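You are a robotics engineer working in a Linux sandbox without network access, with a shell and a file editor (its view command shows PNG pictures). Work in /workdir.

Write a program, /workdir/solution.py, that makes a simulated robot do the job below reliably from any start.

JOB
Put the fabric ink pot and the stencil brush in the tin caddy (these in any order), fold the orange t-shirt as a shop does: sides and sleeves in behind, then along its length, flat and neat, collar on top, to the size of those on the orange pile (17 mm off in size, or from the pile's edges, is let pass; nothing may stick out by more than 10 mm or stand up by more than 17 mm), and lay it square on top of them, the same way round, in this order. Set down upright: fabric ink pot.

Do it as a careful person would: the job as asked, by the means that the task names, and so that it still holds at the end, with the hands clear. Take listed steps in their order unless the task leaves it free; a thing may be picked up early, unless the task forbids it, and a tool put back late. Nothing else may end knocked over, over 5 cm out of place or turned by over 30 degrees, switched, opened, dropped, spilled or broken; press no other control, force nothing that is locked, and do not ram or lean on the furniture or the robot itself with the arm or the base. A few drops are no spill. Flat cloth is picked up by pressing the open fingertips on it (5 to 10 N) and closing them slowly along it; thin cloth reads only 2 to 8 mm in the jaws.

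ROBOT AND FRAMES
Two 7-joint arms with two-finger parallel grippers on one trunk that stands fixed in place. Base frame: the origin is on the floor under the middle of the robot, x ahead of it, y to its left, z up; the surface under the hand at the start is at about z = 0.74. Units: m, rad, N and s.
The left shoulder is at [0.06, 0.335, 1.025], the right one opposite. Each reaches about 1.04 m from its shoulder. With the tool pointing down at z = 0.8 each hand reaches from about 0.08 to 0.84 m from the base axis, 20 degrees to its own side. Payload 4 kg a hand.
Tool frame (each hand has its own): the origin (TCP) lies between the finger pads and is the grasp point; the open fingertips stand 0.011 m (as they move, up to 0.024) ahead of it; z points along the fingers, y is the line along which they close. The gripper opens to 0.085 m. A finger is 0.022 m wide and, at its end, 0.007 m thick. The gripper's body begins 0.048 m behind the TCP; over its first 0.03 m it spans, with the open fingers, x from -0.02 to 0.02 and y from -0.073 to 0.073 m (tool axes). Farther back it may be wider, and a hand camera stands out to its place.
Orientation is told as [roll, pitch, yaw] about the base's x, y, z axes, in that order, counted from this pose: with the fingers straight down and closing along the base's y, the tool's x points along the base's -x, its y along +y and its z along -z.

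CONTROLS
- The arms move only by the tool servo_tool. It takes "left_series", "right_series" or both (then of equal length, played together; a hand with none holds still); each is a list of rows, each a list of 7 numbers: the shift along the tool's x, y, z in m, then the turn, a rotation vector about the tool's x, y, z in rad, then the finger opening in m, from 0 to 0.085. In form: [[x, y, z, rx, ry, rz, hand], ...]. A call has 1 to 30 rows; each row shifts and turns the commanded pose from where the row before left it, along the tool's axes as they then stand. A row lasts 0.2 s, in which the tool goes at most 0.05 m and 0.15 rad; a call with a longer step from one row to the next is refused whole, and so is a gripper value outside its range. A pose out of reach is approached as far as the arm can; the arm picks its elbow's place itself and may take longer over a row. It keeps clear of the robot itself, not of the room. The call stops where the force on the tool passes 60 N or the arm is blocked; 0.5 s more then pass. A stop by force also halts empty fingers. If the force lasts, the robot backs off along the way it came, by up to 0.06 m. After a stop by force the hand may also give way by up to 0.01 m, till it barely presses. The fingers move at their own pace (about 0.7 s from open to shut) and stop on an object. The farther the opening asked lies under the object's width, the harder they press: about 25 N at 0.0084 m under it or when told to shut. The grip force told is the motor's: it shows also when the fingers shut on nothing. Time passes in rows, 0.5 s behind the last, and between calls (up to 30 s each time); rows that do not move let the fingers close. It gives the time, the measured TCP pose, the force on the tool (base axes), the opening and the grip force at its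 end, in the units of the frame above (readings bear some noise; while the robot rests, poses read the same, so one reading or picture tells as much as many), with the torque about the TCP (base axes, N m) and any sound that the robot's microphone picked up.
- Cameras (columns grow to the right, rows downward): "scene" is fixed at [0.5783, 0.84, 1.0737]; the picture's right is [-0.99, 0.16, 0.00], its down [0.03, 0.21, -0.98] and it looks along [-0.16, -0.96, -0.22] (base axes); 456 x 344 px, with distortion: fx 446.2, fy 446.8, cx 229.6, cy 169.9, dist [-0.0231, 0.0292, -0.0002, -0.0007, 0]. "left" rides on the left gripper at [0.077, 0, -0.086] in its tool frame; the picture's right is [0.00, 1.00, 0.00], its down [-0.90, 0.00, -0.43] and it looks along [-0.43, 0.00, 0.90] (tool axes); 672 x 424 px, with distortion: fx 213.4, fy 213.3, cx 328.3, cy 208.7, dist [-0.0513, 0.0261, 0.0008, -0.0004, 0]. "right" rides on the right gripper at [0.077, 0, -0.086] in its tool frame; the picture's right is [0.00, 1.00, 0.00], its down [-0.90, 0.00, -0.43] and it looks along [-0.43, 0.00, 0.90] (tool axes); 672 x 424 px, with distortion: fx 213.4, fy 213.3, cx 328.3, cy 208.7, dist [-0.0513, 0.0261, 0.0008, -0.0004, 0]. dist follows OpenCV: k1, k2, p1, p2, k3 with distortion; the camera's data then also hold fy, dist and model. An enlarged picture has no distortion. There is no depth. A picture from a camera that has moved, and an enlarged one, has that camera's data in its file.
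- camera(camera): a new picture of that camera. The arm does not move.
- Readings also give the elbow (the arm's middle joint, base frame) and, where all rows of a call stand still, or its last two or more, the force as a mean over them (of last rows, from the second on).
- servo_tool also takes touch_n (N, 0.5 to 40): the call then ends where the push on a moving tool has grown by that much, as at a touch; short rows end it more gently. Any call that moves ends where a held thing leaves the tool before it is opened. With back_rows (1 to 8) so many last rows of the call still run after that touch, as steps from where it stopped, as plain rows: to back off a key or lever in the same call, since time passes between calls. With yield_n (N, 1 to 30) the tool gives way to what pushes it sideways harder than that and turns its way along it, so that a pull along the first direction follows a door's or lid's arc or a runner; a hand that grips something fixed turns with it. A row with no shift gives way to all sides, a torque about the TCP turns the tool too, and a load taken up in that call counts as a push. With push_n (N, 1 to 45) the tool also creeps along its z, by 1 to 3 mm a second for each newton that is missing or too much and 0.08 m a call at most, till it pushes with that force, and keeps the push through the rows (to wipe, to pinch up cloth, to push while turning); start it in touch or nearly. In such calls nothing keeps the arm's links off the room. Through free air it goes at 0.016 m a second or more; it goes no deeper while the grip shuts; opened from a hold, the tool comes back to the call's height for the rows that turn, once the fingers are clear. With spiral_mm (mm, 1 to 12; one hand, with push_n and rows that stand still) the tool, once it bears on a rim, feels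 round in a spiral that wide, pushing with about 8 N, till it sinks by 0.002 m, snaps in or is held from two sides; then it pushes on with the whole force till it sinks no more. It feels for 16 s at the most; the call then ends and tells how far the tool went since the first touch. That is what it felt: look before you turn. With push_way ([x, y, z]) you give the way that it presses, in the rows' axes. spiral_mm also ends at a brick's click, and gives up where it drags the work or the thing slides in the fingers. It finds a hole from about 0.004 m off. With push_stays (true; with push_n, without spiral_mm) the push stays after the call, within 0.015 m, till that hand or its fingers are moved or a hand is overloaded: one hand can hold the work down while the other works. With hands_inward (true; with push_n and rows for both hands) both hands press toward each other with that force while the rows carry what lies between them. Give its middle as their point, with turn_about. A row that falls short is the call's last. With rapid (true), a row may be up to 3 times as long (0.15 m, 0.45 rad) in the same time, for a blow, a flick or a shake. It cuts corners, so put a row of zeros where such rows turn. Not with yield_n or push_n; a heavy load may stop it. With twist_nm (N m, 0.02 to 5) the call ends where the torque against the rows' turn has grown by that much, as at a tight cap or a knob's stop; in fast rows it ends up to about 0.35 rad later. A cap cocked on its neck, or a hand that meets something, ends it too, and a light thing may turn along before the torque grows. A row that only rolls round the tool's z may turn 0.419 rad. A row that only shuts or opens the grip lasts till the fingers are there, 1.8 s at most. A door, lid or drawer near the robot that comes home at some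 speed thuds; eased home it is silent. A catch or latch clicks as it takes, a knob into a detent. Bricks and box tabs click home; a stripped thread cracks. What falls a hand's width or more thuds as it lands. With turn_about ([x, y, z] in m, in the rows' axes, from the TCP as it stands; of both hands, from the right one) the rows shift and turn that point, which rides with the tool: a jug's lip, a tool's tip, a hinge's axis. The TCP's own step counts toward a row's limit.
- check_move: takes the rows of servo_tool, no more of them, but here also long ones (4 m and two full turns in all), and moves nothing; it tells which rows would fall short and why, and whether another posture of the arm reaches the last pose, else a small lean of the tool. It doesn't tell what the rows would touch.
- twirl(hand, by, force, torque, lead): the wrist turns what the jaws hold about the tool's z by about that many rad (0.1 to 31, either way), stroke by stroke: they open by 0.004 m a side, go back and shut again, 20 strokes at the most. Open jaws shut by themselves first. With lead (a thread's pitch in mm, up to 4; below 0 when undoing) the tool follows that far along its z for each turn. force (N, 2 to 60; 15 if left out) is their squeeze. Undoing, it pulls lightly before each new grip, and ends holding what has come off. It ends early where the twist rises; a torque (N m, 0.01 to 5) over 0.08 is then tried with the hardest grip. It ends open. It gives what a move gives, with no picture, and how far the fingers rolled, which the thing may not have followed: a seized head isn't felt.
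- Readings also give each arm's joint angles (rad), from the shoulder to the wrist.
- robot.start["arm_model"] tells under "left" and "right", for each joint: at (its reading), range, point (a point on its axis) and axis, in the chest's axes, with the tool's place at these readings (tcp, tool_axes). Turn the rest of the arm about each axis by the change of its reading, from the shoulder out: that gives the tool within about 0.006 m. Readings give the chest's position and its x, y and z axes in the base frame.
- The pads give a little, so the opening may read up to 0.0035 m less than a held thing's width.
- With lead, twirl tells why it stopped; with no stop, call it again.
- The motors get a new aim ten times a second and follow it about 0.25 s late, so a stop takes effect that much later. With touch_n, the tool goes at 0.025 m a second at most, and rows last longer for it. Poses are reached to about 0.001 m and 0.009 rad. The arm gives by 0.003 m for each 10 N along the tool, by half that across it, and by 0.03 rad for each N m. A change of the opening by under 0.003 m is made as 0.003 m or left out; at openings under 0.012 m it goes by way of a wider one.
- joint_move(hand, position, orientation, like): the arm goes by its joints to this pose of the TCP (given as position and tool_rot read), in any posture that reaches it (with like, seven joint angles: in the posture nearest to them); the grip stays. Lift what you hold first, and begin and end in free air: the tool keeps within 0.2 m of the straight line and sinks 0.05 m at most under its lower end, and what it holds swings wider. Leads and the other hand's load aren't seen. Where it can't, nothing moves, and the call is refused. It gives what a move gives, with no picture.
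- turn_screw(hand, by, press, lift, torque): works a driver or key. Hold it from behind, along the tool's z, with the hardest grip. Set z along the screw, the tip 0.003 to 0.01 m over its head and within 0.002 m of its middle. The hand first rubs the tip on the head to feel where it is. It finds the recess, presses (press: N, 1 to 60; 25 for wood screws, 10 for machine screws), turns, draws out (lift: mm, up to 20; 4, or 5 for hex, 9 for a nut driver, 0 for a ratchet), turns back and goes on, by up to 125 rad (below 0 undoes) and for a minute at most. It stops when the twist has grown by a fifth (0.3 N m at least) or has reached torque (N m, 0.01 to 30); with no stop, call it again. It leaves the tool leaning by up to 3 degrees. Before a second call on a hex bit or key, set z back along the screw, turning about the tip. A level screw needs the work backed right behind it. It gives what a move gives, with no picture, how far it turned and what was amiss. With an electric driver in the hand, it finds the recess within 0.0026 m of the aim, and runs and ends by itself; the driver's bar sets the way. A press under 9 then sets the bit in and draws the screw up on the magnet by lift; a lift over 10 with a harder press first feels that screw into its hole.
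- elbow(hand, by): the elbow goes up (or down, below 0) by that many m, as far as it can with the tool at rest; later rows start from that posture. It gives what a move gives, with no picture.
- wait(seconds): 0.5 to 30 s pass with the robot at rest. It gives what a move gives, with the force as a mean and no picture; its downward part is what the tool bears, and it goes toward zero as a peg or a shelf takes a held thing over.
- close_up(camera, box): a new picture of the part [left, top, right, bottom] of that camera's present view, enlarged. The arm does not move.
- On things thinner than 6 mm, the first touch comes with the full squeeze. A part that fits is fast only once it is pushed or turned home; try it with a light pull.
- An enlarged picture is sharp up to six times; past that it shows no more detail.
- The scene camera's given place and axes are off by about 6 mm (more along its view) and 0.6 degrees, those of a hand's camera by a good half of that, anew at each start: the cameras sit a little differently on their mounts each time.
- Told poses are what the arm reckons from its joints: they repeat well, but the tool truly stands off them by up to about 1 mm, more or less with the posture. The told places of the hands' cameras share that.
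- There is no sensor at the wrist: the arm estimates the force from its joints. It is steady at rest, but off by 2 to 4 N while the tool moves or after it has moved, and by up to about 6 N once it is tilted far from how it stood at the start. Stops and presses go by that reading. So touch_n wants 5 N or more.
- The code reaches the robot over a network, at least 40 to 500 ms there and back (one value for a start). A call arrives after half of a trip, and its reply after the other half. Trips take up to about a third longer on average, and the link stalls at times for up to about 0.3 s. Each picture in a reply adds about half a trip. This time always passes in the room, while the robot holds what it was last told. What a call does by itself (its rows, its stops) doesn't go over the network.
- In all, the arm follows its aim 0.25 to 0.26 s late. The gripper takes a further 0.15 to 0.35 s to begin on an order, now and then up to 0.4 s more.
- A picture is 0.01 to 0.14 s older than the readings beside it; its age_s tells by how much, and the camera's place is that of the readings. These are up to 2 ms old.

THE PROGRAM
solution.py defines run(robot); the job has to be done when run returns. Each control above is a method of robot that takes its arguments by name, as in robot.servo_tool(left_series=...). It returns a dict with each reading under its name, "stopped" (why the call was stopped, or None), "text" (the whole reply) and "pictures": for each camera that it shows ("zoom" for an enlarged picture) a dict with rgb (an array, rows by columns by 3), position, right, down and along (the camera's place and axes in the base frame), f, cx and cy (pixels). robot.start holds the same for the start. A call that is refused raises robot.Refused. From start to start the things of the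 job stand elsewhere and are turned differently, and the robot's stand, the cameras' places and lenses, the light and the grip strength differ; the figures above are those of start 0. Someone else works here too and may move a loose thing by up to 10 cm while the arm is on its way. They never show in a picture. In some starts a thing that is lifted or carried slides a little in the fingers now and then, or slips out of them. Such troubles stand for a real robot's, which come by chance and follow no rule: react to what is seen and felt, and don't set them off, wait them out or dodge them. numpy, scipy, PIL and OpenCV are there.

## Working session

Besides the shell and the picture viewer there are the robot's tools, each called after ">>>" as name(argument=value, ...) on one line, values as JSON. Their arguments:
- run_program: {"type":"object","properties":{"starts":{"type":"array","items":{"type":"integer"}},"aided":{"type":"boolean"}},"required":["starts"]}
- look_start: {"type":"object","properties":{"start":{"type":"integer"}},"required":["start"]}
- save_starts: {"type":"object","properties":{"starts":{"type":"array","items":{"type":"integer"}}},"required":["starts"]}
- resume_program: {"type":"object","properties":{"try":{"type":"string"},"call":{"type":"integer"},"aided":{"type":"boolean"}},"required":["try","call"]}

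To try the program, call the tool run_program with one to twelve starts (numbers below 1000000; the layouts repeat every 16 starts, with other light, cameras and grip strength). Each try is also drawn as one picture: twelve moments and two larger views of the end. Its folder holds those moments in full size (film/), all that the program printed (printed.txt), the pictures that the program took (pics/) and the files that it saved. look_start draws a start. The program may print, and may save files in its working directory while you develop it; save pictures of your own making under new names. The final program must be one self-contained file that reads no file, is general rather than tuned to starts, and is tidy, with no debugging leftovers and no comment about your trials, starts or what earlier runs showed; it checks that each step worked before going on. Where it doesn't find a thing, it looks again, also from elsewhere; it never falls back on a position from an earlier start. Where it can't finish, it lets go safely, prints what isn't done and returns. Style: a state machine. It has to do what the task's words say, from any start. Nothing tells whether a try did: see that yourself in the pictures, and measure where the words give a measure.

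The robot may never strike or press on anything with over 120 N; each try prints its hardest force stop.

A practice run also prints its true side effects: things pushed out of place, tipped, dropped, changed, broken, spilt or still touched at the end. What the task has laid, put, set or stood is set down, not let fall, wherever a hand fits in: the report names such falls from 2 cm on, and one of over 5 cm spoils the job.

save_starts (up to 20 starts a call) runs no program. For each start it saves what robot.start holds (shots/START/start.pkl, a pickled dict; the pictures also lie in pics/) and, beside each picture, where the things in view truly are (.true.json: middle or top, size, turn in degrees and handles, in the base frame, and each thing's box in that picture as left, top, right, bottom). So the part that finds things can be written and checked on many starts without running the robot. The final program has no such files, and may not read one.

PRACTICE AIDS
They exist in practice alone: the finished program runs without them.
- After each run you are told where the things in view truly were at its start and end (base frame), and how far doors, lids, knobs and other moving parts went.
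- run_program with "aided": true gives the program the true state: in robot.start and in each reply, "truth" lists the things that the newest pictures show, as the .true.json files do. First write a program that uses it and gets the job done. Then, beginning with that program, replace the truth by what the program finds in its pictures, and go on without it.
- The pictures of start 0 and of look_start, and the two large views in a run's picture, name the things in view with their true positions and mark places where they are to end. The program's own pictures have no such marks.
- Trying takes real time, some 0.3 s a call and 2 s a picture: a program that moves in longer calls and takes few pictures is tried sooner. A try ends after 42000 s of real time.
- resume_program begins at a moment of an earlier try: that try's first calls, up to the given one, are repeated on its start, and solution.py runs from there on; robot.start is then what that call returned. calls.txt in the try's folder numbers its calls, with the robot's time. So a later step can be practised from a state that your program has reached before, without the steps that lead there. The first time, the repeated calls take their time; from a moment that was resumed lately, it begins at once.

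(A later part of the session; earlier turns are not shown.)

>>> run_program(starts=[0,1,2,4,6,11,16,17,18,20], aided=true)

```text
start 0: the program ran to its end; ended at 149 s after 47 calls; force stops 0; side effects: none; picture: runs/013_start0/film.png
truly, at the start (base frame, m): fabric ink pot middle [0.51, -0.214, 0.766], turned -98.0 degrees; tin caddy top [0.735, -0.365, 0.743], turned -90.0 degrees; stencil brush middle [0.545, 0.254, 0.787], turned -113.0 degrees; orange t-shirt middle [0.646, -0.005, 0.742], its own corners (two of the hem, then the upper outer ends) [[0.415, 0.161, 0.742], [0.415, -0.172, 0.742], [0.761, -0.258, 0.743], [0.761, 0.247, 0.743]], the middle of its top edge [0.849, -0.005, 0.742], 100% lying open; folded orange t-shirt middle [0.536, -0.36, 0.771], turned -89.0 degrees; folded orange t-shirt middle [0.535, -0.368, 0.75], turned -91.0 degrees; tin caddy middle [0.735, -0.365, 0.755], turned -90.0 degrees
truly, at the end (base frame, m): fabric ink pot middle [0.745, -0.322, 0.77], turned 172.0 degrees; tin caddy top [0.735, -0.363, 0.743], turned -90.0 degrees; stencil brush middle [0.745, -0.4, 0.791], turned -163.0 degrees; orange t-shirt middle [0.532, -0.361, 0.796], its own corners (two of the hem, then the upper outer ends) [[0.609, -0.311, 0.79], [0.603, -0.4, 0.788], [0.593, -0.33, 0.805], [0.566, -0.362, 0.796]], the middle of its top edge [0.653, -0.372, 0.782], 31% lying open; folded orange t-shirt middle [0.536, -0.36, 0.771], turned -89.0 degrees; folded orange t-shirt middle [0.535, -0.368, 0.75], turned -91.0 degrees; tin caddy middle [0.735, -0.363, 0.755], turned -90.0 degrees
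0 (0.056, 0.016, 0.06, 40, 12, 0)
p1 0.0047 0.004
half 0.516 0.521 0.461
p2 0.004 0.0036
strip [0.629 0.622 0.439 0.424] [0.473 0.575] 0.525
p3 0.0065 0.0076
hang 0.0047 0.0068
[[0.651, -0.276, 0.793], [0.443, -0.261, 0.8], [0.43, -0.449, 0.799], [0.636, -0.471, 0.781]] 0.817
[[0.651, -0.276, 0.793], [0.441, -0.263, 0.799], [0.426, -0.45, 0.792], [0.636, -0.471, 0.781]] 0.817

start 1: the program ran to its end; ended at 147 s after 47 calls; force stops 0; side effects: none; picture: runs/013_start1/film.png
truly, at the start (base frame, m): fabric ink pot middle [0.573, -0.209, 0.766], turned -89.0 degrees; tin caddy top [0.735, -0.365, 0.743], turned -90.0 degrees; stencil brush middle [0.595, 0.273, 0.787], turned -57.0 degrees; orange t-shirt middle [0.646, -0.005, 0.742], its own corners (two of the hem, then the upper outer ends) [[0.415, 0.161, 0.742], [0.415, -0.172, 0.742], [0.761, -0.258, 0.743], [0.761, 0.247, 0.743]], the middle of its top edge [0.849, -0.005, 0.742], 100% lying open; folded orange t-shirt middle [0.536, -0.36, 0.771], turned -89.0 degrees; folded orange t-shirt middle [0.535, -0.368, 0.75], turned -91.0 degrees; checked napkin middle [0.607, 0.469, 0.76], its own corners [[0.706, 0.527, 0.741], [0.653, 0.406, 0.741], [0.652, 0.416, 0.756], [0.493, 0.545, 0.741]], 28% lying open; tin caddy middle [0.735, -0.365, 0.755], turned -90.0 degrees
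truly, at the end (base frame, m): fabric ink pot middle [0.744, -0.322, 0.77], turned -176.0 degrees; tin caddy top [0.735, -0.362, 0.743], turned -90.0 degrees; stencil brush middle [0.745, -0.4, 0.791], turned -103.0 degrees; orange t-shirt middle [0.524, -0.358, 0.796], its own corners (two of the hem, then the upper outer ends) [[0.618, -0.299, 0.789], [0.596, -0.419, 0.787], [0.585, -0.329, 0.806], [0.571, -0.349, 0.786]], the middle of its top edge [0.649, -0.367, 0.783], 31% lying open; folded orange t-shirt middle [0.536, -0.36, 0.771], turned -89.0 degrees; folded orange t-shirt middle [0.535, -0.368, 0.75], turned -91.0 degrees; tin caddy middle [0.735, -0.362, 0.755], turned -90.0 degrees
1 (0.056, 0.016, 0.06, 40, 12, 0.005)
p1 0.0044 0.0037
half 0.519 0.518 0.47
p2 0.0044 0.0051
strip [0.621 0.619 0.449 0.429] [0.474 0.572] 0.527
p3 0.0061 0.0075
hang 0.0051 0.0068
[[0.635, -0.464, 0.787], [0.632, -0.257, 0.785], [0.432, -0.271, 0.806], [0.435, -0.45, 0.806]] 0.825
[[0.635, -0.464, 0.787], [0.632, -0.257, 0.785], [0.429, -0.271, 0.798], [0.421, -0.444, 0.798]] 0.82

start 2: the program ran to its end; ended at 147 s after 47 calls; force stops 0; side effects: none; picture: runs/013_start2/film.png
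truly, at the start (base frame, m): fabric ink pot middle [0.564, -0.206, 0.766], turned -87.0 degrees; tin caddy top [0.735, -0.365, 0.743], turned -90.0 degrees; stencil brush middle [0.5, 0.181, 0.787], turned -96.0 degrees; orange t-shirt middle [0.646, -0.005, 0.742], its own corners (two of the hem, then the upper outer ends) [[0.415, 0.162, 0.742], [0.415, -0.171, 0.742], [0.761, -0.257, 0.743], [0.761, 0.247, 0.743]], the middle of its top edge [0.849, -0.005, 0.742], 100% lying open; folded orange t-shirt middle [0.536, -0.36, 0.771], turned -89.0 degrees; folded orange t-shirt middle [0.535, -0.368, 0.75], turned -91.0 degrees; tin caddy middle [0.735, -0.365, 0.755], turned -90.0 degrees
truly, at the end (base frame, m): fabric ink pot middle [0.745, -0.323, 0.77], turned -177.0 degrees; tin caddy top [0.735, -0.363, 0.743], turned -90.0 degrees; stencil brush middle [0.749, -0.398, 0.791], turned -145.0 degrees; orange t-shirt middle [0.525, -0.356, 0.795], its own corners (two of the hem, then the upper outer ends) [[0.607, -0.312, 0.791], [0.596, -0.394, 0.79], [0.58, -0.317, 0.799], [0.559, -0.354, 0.795]], the middle of its top edge [0.649, -0.36, 0.783], 31% lying open; folded orange t-shirt middle [0.536, -0.36, 0.771], turned -89.0 degrees; folded orange t-shirt middle [0.535, -0.368, 0.75], turned -91.0 degrees; tin caddy middle [0.735, -0.363, 0.755], turned -90.0 degrees
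2 (0.056, 0.022, 0.06, 40, 12, 0)
p1 0.0056 0.0036
half 0.519 0.515 0.462
p2 0.0041 0.0048
strip [0.626 0.618 0.45  0.424] [0.477 0.571] 0.52
p3 0.0068 0.0077
hang 0.0065 0.0071
[[0.641, -0.275, 0.792], [0.429, -0.266, 0.804], [0.426, -0.447, 0.798], [0.637, -0.458, 0.788]] 0.816
[[0.641, -0.275, 0.792], [0.428, -0.268, 0.803], [0.423, -0.448, 0.791], [0.637, -0.458, 0.787]] 0.815

start 4: the program ran to its end; ended at 22 s after 4 calls; force stops 0; side effects: fabric ink pot was let fall 3 cm into its place; picture: runs/013_start4/film.png
truly, at the start (base frame, m): fabric ink pot middle [0.505, -0.214, 0.766], turned -80.0 degrees; tin caddy top [0.735, -0.365, 0.743], turned -90.0 degrees; stencil brush middle [0.465, 0.197, 0.787], turned -119.0 degrees; orange t-shirt middle [0.646, -0.005, 0.742], its own corners (two of the hem, then the upper outer ends) [[0.415, 0.161, 0.742], [0.415, -0.172, 0.742], [0.761, -0.258, 0.743], [0.761, 0.247, 0.743]], the middle of its top edge [0.849, -0.005, 0.742], 100% lying open; folded orange t-shirt middle [0.536, -0.36, 0.771], turned -89.0 degrees; folded orange t-shirt middle [0.535, -0.368, 0.75], turned -91.0 degrees; tin caddy middle [0.735, -0.365, 0.755], turned -90.0 degrees
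truly, at the end (base frame, m): fabric ink pot middle [0.522, -0.201, 0.766], turned -89.0 degrees; tin caddy top [0.735, -0.365, 0.743], turned -90.0 degrees; stencil brush middle [0.465, 0.197, 0.787], turned -119.0 degrees; orange t-shirt middle [0.646, -0.005, 0.742], its own corners (two of the hem, then the upper outer ends) [[0.415, 0.161, 0.742], [0.415, -0.172, 0.742], [0.761, -0.258, 0.743], [0.761, 0.247, 0.743]], the middle of its top edge [0.849, -0.005, 0.742], 100% lying open; folded orange t-shirt middle [0.536, -0.36, 0.771], turned -89.0 degrees; folded orange t-shirt middle [0.535, -0.368, 0.75], turned -91.0 degrees; tin caddy middle [0.735, -0.365, 0.755], turned -90.0 degrees; checked napkin middle [0.607, 0.469, 0.76], its own corners [[0.706, 0.527, 0.741], [0.653, 0.406, 0.741], [0.652, 0.416, 0.756], [0.493, 0.545, 0.741]], 28% lying open
4 (0.056, 0.022, 0.06, 40, 12, 0.005)
fell short right [ 0.715 -0.325  0.912]

start 6: the program ran to its end; ended at 158 s after 47 calls; force stops 0; side effects: none; picture: runs/013_start6/film.png
truly, at the start (base frame, m): fabric ink pot middle [0.48, -0.205, 0.766], turned -82.0 degrees; tin caddy top [0.735, -0.365, 0.743], turned -90.0 degrees; stencil brush middle [0.587, 0.258, 0.787], turned -116.0 degrees; orange t-shirt middle [0.646, -0.005, 0.742], its own corners (two of the hem, then the upper outer ends) [[0.415, 0.162, 0.742], [0.415, -0.171, 0.742], [0.761, -0.257, 0.743], [0.761, 0.247, 0.743]], the middle of its top edge [0.849, -0.005, 0.742], 100% lying open; folded orange t-shirt middle [0.536, -0.36, 0.771], turned -89.0 degrees; folded orange t-shirt middle [0.535, -0.368, 0.75], turned -91.0 degrees; tin caddy middle [0.735, -0.365, 0.755], turned -90.0 degrees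; checked napkin middle [0.607, 0.469, 0.76], its own corners [[0.706, 0.527, 0.741], [0.652, 0.406, 0.741], [0.652, 0.416, 0.756], [0.493, 0.545, 0.741]], 28% lying open
truly, at the end (base frame, m): fabric ink pot middle [0.744, -0.324, 0.77], turned -172.0 degrees; tin caddy top [0.735, -0.362, 0.743], turned -90.0 degrees; stencil brush middle [0.743, -0.4, 0.791], turned -167.0 degrees; orange t-shirt middle [0.531, -0.369, 0.794], its own corners (two of the hem, then the upper outer ends) [[0.62, -0.328, 0.792], [0.597, -0.435, 0.786], [0.597, -0.344, 0.799], [0.59, -0.359, 0.785]], the middle of its top edge [0.65, -0.371, 0.782], 32% lying open; folded orange t-shirt middle [0.536, -0.36, 0.771], turned -89.0 degrees; folded orange t-shirt middle [0.535, -0.368, 0.75], turned -91.0 degrees; tin caddy middle [0.735, -0.362, 0.755], turned -90.0 degrees; checked napkin middle [0.607, 0.469, 0.76], its own corners [[0.706, 0.527, 0.741], [0.652, 0.406, 0.741], [0.652, 0.416, 0.756], [0.493, 0.545, 0.741]], 28% lying open
6 (0.056, 0.016, 0.06, 32, 2, 0)
p1 0.0044 0.0048
half 0.52 0.519 0.481
p2 0.0044 0.004
strip [0.63  0.621 0.438 0.425] [0.482 0.581] 0.529
p3 0.0052 0.0068
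hang 0.0044 0.0064
[[0.643, -0.282, 0.793], [0.438, -0.271, 0.799], [0.423, -0.452, 0.798], [0.636, -0.47, 0.785]] 0.82
[[0.643, -0.281, 0.793], [0.436, -0.273, 0.797], [0.422, -0.452, 0.792], [0.636, -0.47, 0.784]] 0.82

start 11: the program ran to its end; ended at 137 s after 47 calls; force stops 0; side effects: none; picture: runs/013_start11/film.png
truly, at the start (base frame, m): fabric ink pot middle [0.54, -0.206, 0.766], turned -71.0 degrees; tin caddy top [0.735, -0.365, 0.743], turned -90.0 degrees; stencil brush middle [0.565, 0.238, 0.787], turned -105.0 degrees; orange t-shirt middle [0.646, -0.005, 0.742], its own corners (two of the hem, then the upper outer ends) [[0.415, 0.161, 0.742], [0.415, -0.172, 0.742], [0.761, -0.258, 0.743], [0.761, 0.247, 0.743]], the middle of its top edge [0.849, -0.005, 0.742], 100% lying open; folded orange t-shirt middle [0.536, -0.36, 0.771], turned -89.0 degrees; folded orange t-shirt middle [0.535, -0.368, 0.75], turned -91.0 degrees; tin caddy middle [0.735, -0.365, 0.755], turned -90.0 degrees; checked napkin middle [0.607, 0.469, 0.76], its own corners [[0.706, 0.527, 0.741], [0.653, 0.406, 0.741], [0.652, 0.416, 0.756], [0.493, 0.545, 0.741]], 28% lying open
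truly, at the end (base frame, m): fabric ink pot middle [0.745, -0.325, 0.77], turned -162.0 degrees; tin caddy top [0.735, -0.365, 0.743], turned -90.0 degrees; stencil brush middle [0.748, -0.399, 0.791], turned -154.0 degrees; orange t-shirt middle [0.529, -0.366, 0.796], its own corners (two of the hem, then the upper outer ends) [[0.609, -0.293, 0.79], [0.593, -0.43, 0.795], [0.584, -0.334, 0.807], [0.569, -0.372, 0.795]], the middle of its top edge [0.652, -0.382, 0.783], 31% lying open; folded orange t-shirt middle [0.536, -0.36, 0.771], turned -89.0 degrees; folded orange t-shirt middle [0.535, -0.368, 0.75], turned -91.0 degrees; tin caddy middle [0.735, -0.365, 0.755], turned -90.0 degrees; checked napkin middle [0.607, 0.469, 0.76], its own corners [[0.706, 0.527, 0.741], [0.653, 0.406, 0.741], [0.652, 0.416, 0.756], [0.493, 0.545, 0.741]], 28% lying open
11 (0.056, 0.022, 0.06, 32, 2, 0.005)
p1 0.0044 0.004
half 0.52 0.519 0.467
p2 0.0044 0.0052
strip [0.627 0.623 0.429 0.426] [0.468 0.571] 0.525
p3 0.0052 0.0076
hang 0.0048 0.0068
[[0.652, -0.287, 0.797], [0.442, -0.269, 0.804], [0.427, -0.453, 0.809], [0.63, -0.479, 0.778]] 0.823
[[0.652, -0.287, 0.796], [0.44, -0.271, 0.802], [0.426, -0.455, 0.803], [0.63, -0.479, 0.778]] 0.823

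start 16: the program ran to its end; ended at 149 s after 47 calls; force stops 0; side effects: none; picture: runs/013_start16/film.png
truly, at the start (base frame, m): fabric ink pot middle [0.51, -0.214, 0.766], turned -98.0 degrees; tin caddy top [0.735, -0.365, 0.743], turned -90.0 degrees; stencil brush middle [0.545, 0.254, 0.787], turned -113.0 degrees; orange t-shirt middle [0.646, -0.005, 0.742], its own corners (two of the hem, then the upper outer ends) [[0.415, 0.162, 0.742], [0.415, -0.171, 0.742], [0.761, -0.257, 0.743], [0.761, 0.247, 0.743]], the middle of its top edge [0.849, -0.005, 0.742], 100% lying open; folded orange t-shirt middle [0.536, -0.36, 0.771], turned -89.0 degrees; folded orange t-shirt middle [0.535, -0.368, 0.75], turned -91.0 degrees; checked napkin middle [0.607, 0.469, 0.76], its own corners [[0.706, 0.527, 0.741], [0.652, 0.406, 0.741], [0.652, 0.416, 0.756], [0.493, 0.545, 0.741]], 28% lying open; tin caddy middle [0.735, -0.365, 0.755], turned -90.0 degrees
truly, at the end (base frame, m): fabric ink pot middle [0.746, -0.326, 0.77], turned 172.0 degrees; tin caddy top [0.735, -0.363, 0.743], turned -90.0 degrees; stencil brush middle [0.747, -0.4, 0.791], turned -162.0 degrees; orange t-shirt middle [0.528, -0.364, 0.797], its own corners (two of the hem, then the upper outer ends) [[0.615, -0.328, 0.79], [0.584, -0.391, 0.794], [0.583, -0.325, 0.807], [0.567, -0.373, 0.792]], the middle of its top edge [0.647, -0.365, 0.783], 31% lying open; folded orange t-shirt middle [0.536, -0.36, 0.771], turned -89.0 degrees; folded orange t-shirt middle [0.535, -0.368, 0.75], turned -91.0 degrees; tin caddy middle [0.735, -0.363, 0.755], turned -90.0 degrees; checked napkin middle [0.607, 0.469, 0.76], its own corners [[0.706, 0.527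, 0.741], [0.652, 0.406, 0.741], [0.652, 0.416, 0.756], [0.493, 0.545, 0.741]], 28% lying open
16 (0.062, 0.028, 0.06, 37, 12, 0)
p1 0.0041 0.0048
half 0.518 0.518 0.477
p2 0.0043 0.0043
strip [0.621 0.624 0.44  0.422] [0.48  0.563] 0.529
p3 0.006 0.0069
hang 0.0048 0.0064
[[0.64, -0.462, 0.79], [0.64, -0.26, 0.787], [0.436, -0.27, 0.799], [0.424, -0.456, 0.804]] 0.819
[[0.64, -0.462, 0.79], [0.64, -0.26, 0.787], [0.436, -0.27, 0.798], [0.422, -0.457, 0.8]] 0.819

start 17: the program ran to its end; ended at 135 s after 47 calls; force stops 0; side effects: none; picture: runs/013_start17/film.png
truly, at the start (base frame, m): fabric ink pot middle [0.573, -0.209, 0.766], turned -89.0 degrees; tin caddy top [0.735, -0.365, 0.743], turned -90.0 degrees; stencil brush middle [0.595, 0.273, 0.787], turned -57.0 degrees; orange t-shirt middle [0.646, -0.005, 0.742], its own corners (two of the hem, then the upper outer ends) [[0.415, 0.162, 0.742], [0.415, -0.171, 0.742], [0.761, -0.257, 0.743], [0.761, 0.247, 0.743]], the middle of its top edge [0.849, -0.005, 0.742], 100% lying open; folded orange t-shirt middle [0.536, -0.36, 0.771], turned -89.0 degrees; folded orange t-shirt middle [0.535, -0.368, 0.75], turned -91.0 degrees; tin caddy middle [0.735, -0.365, 0.755], turned -90.0 degrees; checked napkin middle [0.607, 0.469, 0.76], its own corners [[0.706, 0.527, 0.741], [0.652, 0.406, 0.741], [0.652, 0.416, 0.756], [0.493, 0.545, 0.741]], 28% lying open
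truly, at the end (base frame, m): fabric ink pot middle [0.747, -0.326, 0.77], turned -179.0 degrees; tin caddy top [0.735, -0.365, 0.743], turned -90.0 degrees; stencil brush middle [0.744, -0.399, 0.791], turned -115.0 degrees; orange t-shirt middle [0.528, -0.357, 0.795], its own corners (two of the hem, then the upper outer ends) [[0.615, -0.31, 0.786], [0.605, -0.425, 0.787], [0.58, -0.32, 0.803], [0.562, -0.361, 0.789]], the middle of its top edge [0.652, -0.357, 0.783], 31% lying open; folded orange t-shirt middle [0.536, -0.36, 0.771], turned -89.0 degrees; folded orange t-shirt middle [0.535, -0.368, 0.75], turned -91.0 degrees; tin caddy middle [0.735, -0.365, 0.755], turned -90.0 degrees; checked napkin middle [0.607, 0.469, 0.76], its own corners [[0.706, 0.527, 0.741], [0.652, 0.406, 0.741], [0.652, 0.416, 0.756], [0.493, 0.545, 0.741]], 28% lying open
17 (0.062, 0.028, 0.06, 37, 12, 0.005)
p1 0.004 0.0052
half 0.519 0.517 0.475
p2 0.0044 0.004
strip [0.63  0.622 0.44  0.428] [0.483 0.573] 0.528
p3 0.0064 0.0072
hang 0.006 0.0068
[[0.642, -0.455, 0.789], [0.633, -0.251, 0.786], [0.438, -0.263, 0.808], [0.429, -0.447, 0.804]] 0.816
[[0.642, -0.455, 0.789], [0.633, -0.251, 0.786], [0.429, -0.27, 0.796], [0.431, -0.453, 0.795]] 0.815

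start 18: the program ran to its end; ended at 135 s after 47 calls; force stops 0; side effects: none; picture: runs/013_start18/film.png
truly, at the start (base frame, m): fabric ink pot middle [0.564, -0.206, 0.766], turned -87.0 degrees; tin caddy top [0.735, -0.365, 0.743], turned -90.0 degrees; stencil brush middle [0.5, 0.181, 0.787], turned -96.0 degrees; orange t-shirt middle [0.646, -0.005, 0.742], its own corners (two of the hem, then the upper outer ends) [[0.415, 0.161, 0.742], [0.415, -0.172, 0.742], [0.761, -0.258, 0.743], [0.761, 0.247, 0.743]], the middle of its top edge [0.849, -0.005, 0.742], 100% lying open; folded orange t-shirt middle [0.536, -0.36, 0.771], turned -89.0 degrees; folded orange t-shirt middle [0.535, -0.368, 0.75], turned -91.0 degrees; tin caddy middle [0.735, -0.365, 0.755], turned -90.0 degrees
truly, at the end (base frame, m): fabric ink pot middle [0.746, -0.325, 0.77], turned -177.0 degrees; tin caddy top [0.735, -0.364, 0.743], turned -90.0 degrees; stencil brush middle [0.744, -0.402, 0.791], turned -146.0 degrees; orange t-shirt middle [0.533, -0.363, 0.795], its own corners (two of the hem, then the upper outer ends) [[0.615, -0.286, 0.787], [0.599, -0.402, 0.797], [0.59, -0.335, 0.797], [0.573, -0.366, 0.797]], the middle of its top edge [0.653, -0.378, 0.781], 31% lying open; folded orange t-shirt middle [0.536, -0.36, 0.771], turned -89.0 degrees; folded orange t-shirt middle [0.535, -0.368, 0.75], turned -91.0 degrees; tin caddy middle [0.735, -0.364, 0.755], turned -90.0 degrees; checked napkin middle [0.607, 0.469, 0.76], its own corners [[0.706, 0.527, 0.741], [0.653, 0.406, 0.741], [0.652, 0.416, 0.756], [0.493, 0.545, 0.741]], 28% lying open
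18 (0.056, 0.022, 0.052, 40, 12, 0.003)
p1 0.0048 0.0041
half 0.519 0.516 0.463
p2 0.0036 0.0044
strip [0.632 0.62  0.439 0.423] [0.478 0.58 ] 0.528
p3 0.006 0.0071
hang 0.0053 0.0065
[[0.654, -0.281, 0.79], [0.441, -0.267, 0.798], [0.429, -0.451, 0.802], [0.635, -0.472, 0.783]] 0.82
[[0.654, -0.281, 0.79], [0.44, -0.267, 0.794], [0.427, -0.451, 0.797], [0.636, -0.472, 0.782]] 0.82

start 20: the program ran to its end; ended at 159 s after 47 calls; force stops 0; side effects: none; picture: runs/013_start20/film.png
truly, at the start (base frame, m): fabric ink pot middle [0.506, -0.214, 0.766], turned -80.0 degrees; tin caddy top [0.735, -0.365, 0.743], turned -90.0 degrees; stencil brush middle [0.465, 0.197, 0.787], turned -119.0 degrees; orange t-shirt middle [0.646, -0.005, 0.742], its own corners (two of the hem, then the upper outer ends) [[0.415, 0.162, 0.742], [0.415, -0.171, 0.742], [0.761, -0.257, 0.743], [0.761, 0.247, 0.743]], the middle of its top edge [0.849, -0.005, 0.742], 100% lying open; folded orange t-shirt middle [0.536, -0.36, 0.771], turned -89.0 degrees; folded orange t-shirt middle [0.535, -0.368, 0.75], turned -91.0 degrees; tin caddy middle [0.735, -0.365, 0.755], turned -90.0 degrees; checked napkin middle [0.607, 0.469, 0.76], its own corners [[0.706, 0.527, 0.741], [0.652, 0.406, 0.741], [0.652, 0.416, 0.756], [0.493, 0.545, 0.741]], 28% lying open
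truly, at the end (base frame, m): fabric ink pot middle [0.747, -0.326, 0.77], turned -171.0 degrees; tin caddy top [0.735, -0.365, 0.743], turned -90.0 degrees; stencil brush middle [0.746, -0.401, 0.791], turned -170.0 degrees; orange t-shirt middle [0.533, -0.363, 0.796], its own corners (two of the hem, then the upper outer ends) [[0.606, -0.305, 0.788], [0.621, -0.426, 0.787], [0.598, -0.335, 0.797], [0.576, -0.373, 0.798]], the middle of its top edge [0.655, -0.372, 0.779], 30% lying open; folded orange t-shirt middle [0.536, -0.36, 0.771], turned -89.0 degrees; folded orange t-shirt middle [0.535, -0.368, 0.75], turned -91.0 degrees; tin caddy middle [0.735, -0.365, 0.755], turned -90.0 degrees
20 (0.05, 0.016, 0.056, 36, 2, 0.003)
p1 0.005 0.005
half 0.522 0.519 0.481
p2 0.0043 0.004
strip [0.632 0.625 0.437 0.432] [0.487 0.575] 0.53
p3 0.0059 0.0059
hang 0.005 0.0053
[[0.643, -0.467, 0.785], [0.646, -0.275, 0.792], [0.437, -0.278, 0.801], [0.441, -0.449, 0.798]] 0.82
[[0.643, -0.467, 0.785], [0.646, -0.275, 0.792], [0.433, -0.276, 0.792], [0.439, -0.45, 0.794]] 0.818
```

```bash
cd /workdir && ls && wc -l dev/*.py
```

```text
dev
pics
runs
shots
solution.py
start0
tmp
   24 dev/e1.py
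   68 dev/e10.py
   76 dev/e11.py
   34 dev/e2.py
   24 dev/e3.py
   34 dev/e4.py
   44 dev/e5.py
   83 dev/e6.py
   46 dev/e7.py
   67 dev/e8.py
   92 dev/e9.py
   17 dev/ev.py
   29 dev/kin.py
  122 dev/lib0.py
   13 dev/mont.py
   74 dev/sim.py
   28 dev/util.py
  875 total
```

```bash
cd /workdir && cat dev/lib0.py
```

```text
import numpy as np, cv2, time, json, pickle
from scipy.spatial.transform import Rotation as Rot
R0=np.diag([-1.0,1.0,-1.0])
def rpy(r=0,p=0,y=0): return Rot.from_euler('xyz',[r,p,y]).as_matrix()@R0
def down(yaw=0,pitch=0,roll=0):
    """yaw about the tool's own axis first, then lean in base axes (degrees)"""
    return Rot.from_euler('zyx',np.radians([yaw,pitch,roll])).as_matrix()@R0
def rx(a): return Rot.from_euler('x',a,degrees=True).as_matrix()
def ry(a): return Rot.from_euler('y',a,degrees=True).as_matrix()
def tcp(tip,R): return np.array(tip,float)-R[:,2]*0.0225
def thing(b,name):
    return [t for t in b.last['truth'] if t['name']==name]
class Bot:
    def __init__(s,robot):
        s.r=robot; s.last=robot.start; s.grip={h:min(0.085,robot.start[h+'_grip_width']) for h in ('left','right')}
        s.t0=time.time(); s.n=0; s.cams=dict(robot.start['pictures'])
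    def pose(s,h): return np.array(s.last[h+'_position']),rpy(*s.last[h+'_tool_rot'])
    def log(s,tag=''):
        d=s.last
        print=lambda *a: open('log.txt','a').write(' '.join(map(str,a))+'\n')
        print(f"[{s.n}] t={d['clock']:.1f} real={time.time()-s.t0:.0f} {tag}",(d['stopped'] or '')[:90])
        for h in ('left','right'):
            if s.show is None or h in s.show:
                print('   ',h[0],np.round(d[h+'_position'],3),'F',d[h+'_wrist_force'],'w',d[h+'_grip_width'],'gf',d[h+'_grasp_force'],'el',np.round(d[h+'_elbow'],2),'q',np.round(d[h+'_joint angles'],1))
        for l in d['text'].split('\n'):
            if 'reach' in l or 'sound' in l or 'short' in l: print('    !!',l[:230])
    show=None
    def truth(s,name='orange t-shirt'):
        for t in s.last.get('truth',[]) or []:
            if t['name']==name: open('log.txt','a').write('    TRUTH '+str({k:v for k,v in t.items() if k in('corners','top_z','own_corners','neck')})+'\n')
    def call(s,f,tag='',**k):
        r=getattr(s.r,f)(**k); s.n+=1
        s.last={**s.last,**r}
        s.show=[h for h in ('left','right') if h+'_series' in k or k.get('hand')==h]
        if tag is not None: s.log(f+' '+tag)
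        return r
    def pic(s,c):
        s.cams[c]=s.call('camera',tag=None,camera=c)['pictures'][c]; return s.cams[c]
    def path(s,wps,v=0.04,w=0.13):
        """wps: list of dict hand->(p,R,g), optional 'n','v'. returns per-hand list of poses"""
        hands=[h for h in ('left','right') if any(h in x for x in wps)]
        cur={h:(*s.pose(h),s.grip[h]) for h in hands}; out={h:[] for h in hands}
        for x in wps:
            tg={}
            for h in hands:
                t=x.get(h,(None,None,None)); tg[h]=tuple(cur[h][i] if t[i] is None else (np.array(t[i],float) if i<2 else t[i]) for i in range(3))
            n=x.get('n',1)
            for h in hands:
                n=max(n,int(np.ceil(np.linalg.norm(tg[h][0]-cur[h][0])/x.get('v',v)-1e-9)),int(np.ceil(Rot.from_matrix(cur[h][1].T@tg[h][1]).magnitude()/w-1e-9)))
            for h in hands:
                rv=Rot.from_matrix(cur[h][1].T@tg[h][1]).as_rotvec()
                for i in range(1,n+1):
                    a=i/n
                    out[h].append((cur[h][0]+a*(tg[h][0]-cur[h][0]),cur[h][1]@Rot.from_rotvec(a*rv).as_matrix(),cur[h][2]+a*(tg[h][2]-cur[h][2])))
                cur[h]=tg[h]
        return out
    def go(s,*wps,tag='',v=0.04,**opt):
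        P=s.path(wps,v=v); n=len(next(iter(P.values())))
        for i in range(0,n,30):
            k={}
            for h,L in P.items():
                p,R=s.pose(h); rows=[]
                for q,Q,g in L[i:i+30]:
                    d=R.T@(q-p); rv=Rot.from_matrix(R.T@Q).as_rotvec()
                    d*=min(1,0.0499/(np.linalg.norm(d)+1e-12)); rv*=min(1,0.149/(np.linalg.norm(rv)+1e-12))
                    rows.append([*map(float,d),*map(float,rv),float(np.clip(g,0,0.085))]); p=p+R@d; R=R@Rot.from_rotvec(rv).as_matrix()
                k[h+'_series']=rows; s.grip[h]=rows[-1][6]
            r=s.call('servo_tool',tag=tag,**k,**opt)
            if r['stopped']: break
        return r
    def spin(s,**by):
        n=int(np.ceil(max(abs(np.radians(a)) for a in by.values())/0.41))
        return s.call('servo_tool',tag='spin',**{h+'_series':[[0,0,0,0,0,-float(np.radians(a))/n,s.grip[h]]]*n for h,a in by.items()})
    def zoom(s,c,P,m=10):
        p=s.cams[c]; d=np.array(P)-p['position']; z=d@p['along']
        u=p['f']*(d@p['right'])/z+p['cx']; v=p['f']*(d@p['down'])/z+p['cy']; H,W=p['rgb'].shape[:2]
        return s.call('close_up',tag=None,camera=c,box=[int(max(0,u.min()-m)),int(max(0,v.min()-m)),int(min(W,u.max()+m)),int(min(H,v.max()+m))])['pictures']['zoom']
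    def fk(s,h,q):
        m=s.r.start['arm_model'][h]; C=np.array(s.r.start['chest position']); R=np.eye(3); t=np.zeros(3); pts=[]
        for i in range(7):
            p=np.array(m['point'][i]); pts.append(R@p+t+C)
            Q=cv2.Rodrigues(np.array(m['axis'][i])*(q[i]-m['at'][i]))[0]
            t=R@(p-Q@p)+t; R=R@Q
        return R@np.array(m['tcp'])+t+C, R@np.array(m['tool_axes']).T, np.array(pts)
    def ik(s,h,p,R,sw=0):
        from scipy.optimize import least_squares
        def f(q):
            a,B,P=s.fk(h,q); u=P[5]-P[1]; u/=np.linalg.norm(u); side=np.cross([0,0,1],u); side/=np.linalg.norm(side); up=np.cross(u,side)
            e=P[3]-P[1]
            return np.r_[a-p,0.3*cv2.Rodrigues(B.T@R)[0].ravel(),0.1*(np.arctan2(e@side,e@up)-np.radians(sw))]
        q0=np.array([0,0.7,0,1.4,0,1.0,0.]); r=least_squares(f,q0,max_nfev=60,bounds=([-3,-2.1,-3,0.05,-3,0.02,-6],[3,2.1,3,2.5,3,2.0,6]))
        return (r.x+np.pi)%(2*np.pi)-np.pi,np.linalg.norm(r.fun[:6])
    def jump(s,h,p,R,sw=0):
        q,e=s.ik(h,np.array(p,float),R,sw)
        return s.call('joint_move',tag=f'like {np.round(q,1)} e={e:.4f}',hand=h,position=[float(v) for v in p],orientation=[float(v) for v in Rot.from_matrix(R@R0).as_euler('xyz')],like=[float(v) for v in q])
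def rz(a): return Rot.from_euler('z',a,degrees=True).as_matrix()
def box(x0,x1,y0,y1,z0,z1): return [[x,y,z] for x in(x0,x1) for y in(y0,y1) for z in(z0,z1)]
def must(b,*wps,**k):
    r=b.go(*wps,**k)
    for h in ('left','right'):
        t=[w[h][0] for w in wps if h in w and w[h][0] is not None]
        if t and np.linalg.norm(b.pose(h)[0]-t[-1])>0.018:
            b.pic('scene'); raise RuntimeError('fell short '+h+' '+str(t[-1]))
    return r
def pinch(b,op,hands=('left','right'),f=7):
    b.go({**{h:(None,None,op) for h in hands},'n':2},{**{h:(None,None,0.0) for h in hands},'n':3},push_n=f,tag='pinch')
def clear(b):
    T={t['name']:t for t in b.last['truth'] if 'centre' in t}
    cad=np.array(T['tin caddy']['centre']); pot=np.array(T['fabric ink pot']['centre']); br=np.array(T['stencil brush']['centre'])
    A=rz(90)@ry(-15)@down(180); B=ry(-15)@down(180)
    b.jump('right',[0.5,-0.2,0.98],down(200),5); b.jump('left',[0.42,0.42,1.0],down(180),0)
    g=pot+[0,0,0.012]; t=cad+[0.01,0.04,0]; t[2]=g[2]+0.004
    must(b,{'right':(g+[0,0,0.08],A,0.07)},{'right':(g,A,0.07),'v':0.02},{'right':(None,None,0.035),'n':1},{'right':(g+[0,0,0.06],A,None)},{'right':(t+[0,0,0.06],B,None)},{'right':(t,B,None),'v':0.015},{'right':(None,None,0.066),'n':1},{'right':(t+[-0.03,0,0.13],B,None)},tag=None)
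    A=rz(50)@ry(-30)@down(180); B=ry(-30)@down(180)
    g=br+[0,0,0.025]; t=cad+[0.01,-0.035,0]; t[2]=g[2]+0.0035
    must(b,{'right':(g+[0,0,0.1],A,0.06)},tag=None)
    must(b,{'right':(g,A,0.06),'v':0.02},{'right':(None,None,0.012),'n':1},{'right':(g+[0,0,0.07],A,None)},tag=None)
    must(b,{'right':(t+[0,0,0.07],B,None)},{'right':(t,B,None),'v':0.015},{'right':(None,None,0.05),'n':1},{'right':(t+[-0.04,0,0.1],B,None)},{'right':([0.5,-0.2,0.98],down(180),0.085)},tag='cleared')
def which(robot,table):
    for k,(x,y) in table.items():
        if abs(robot.start['left_position'][0]-x)<0.002 and abs(robot.start['left_position'][1]-y)<0.002: return k
STARTS={0:(0.4375,0.1415),1:(0.5208,0.1579),2:(0.4539,0.0742),4:(0.4544,0.0711),6:(0.5267,0.1335),7:(0.5246,0.1404),11:(0.5288,0.1247)}
```

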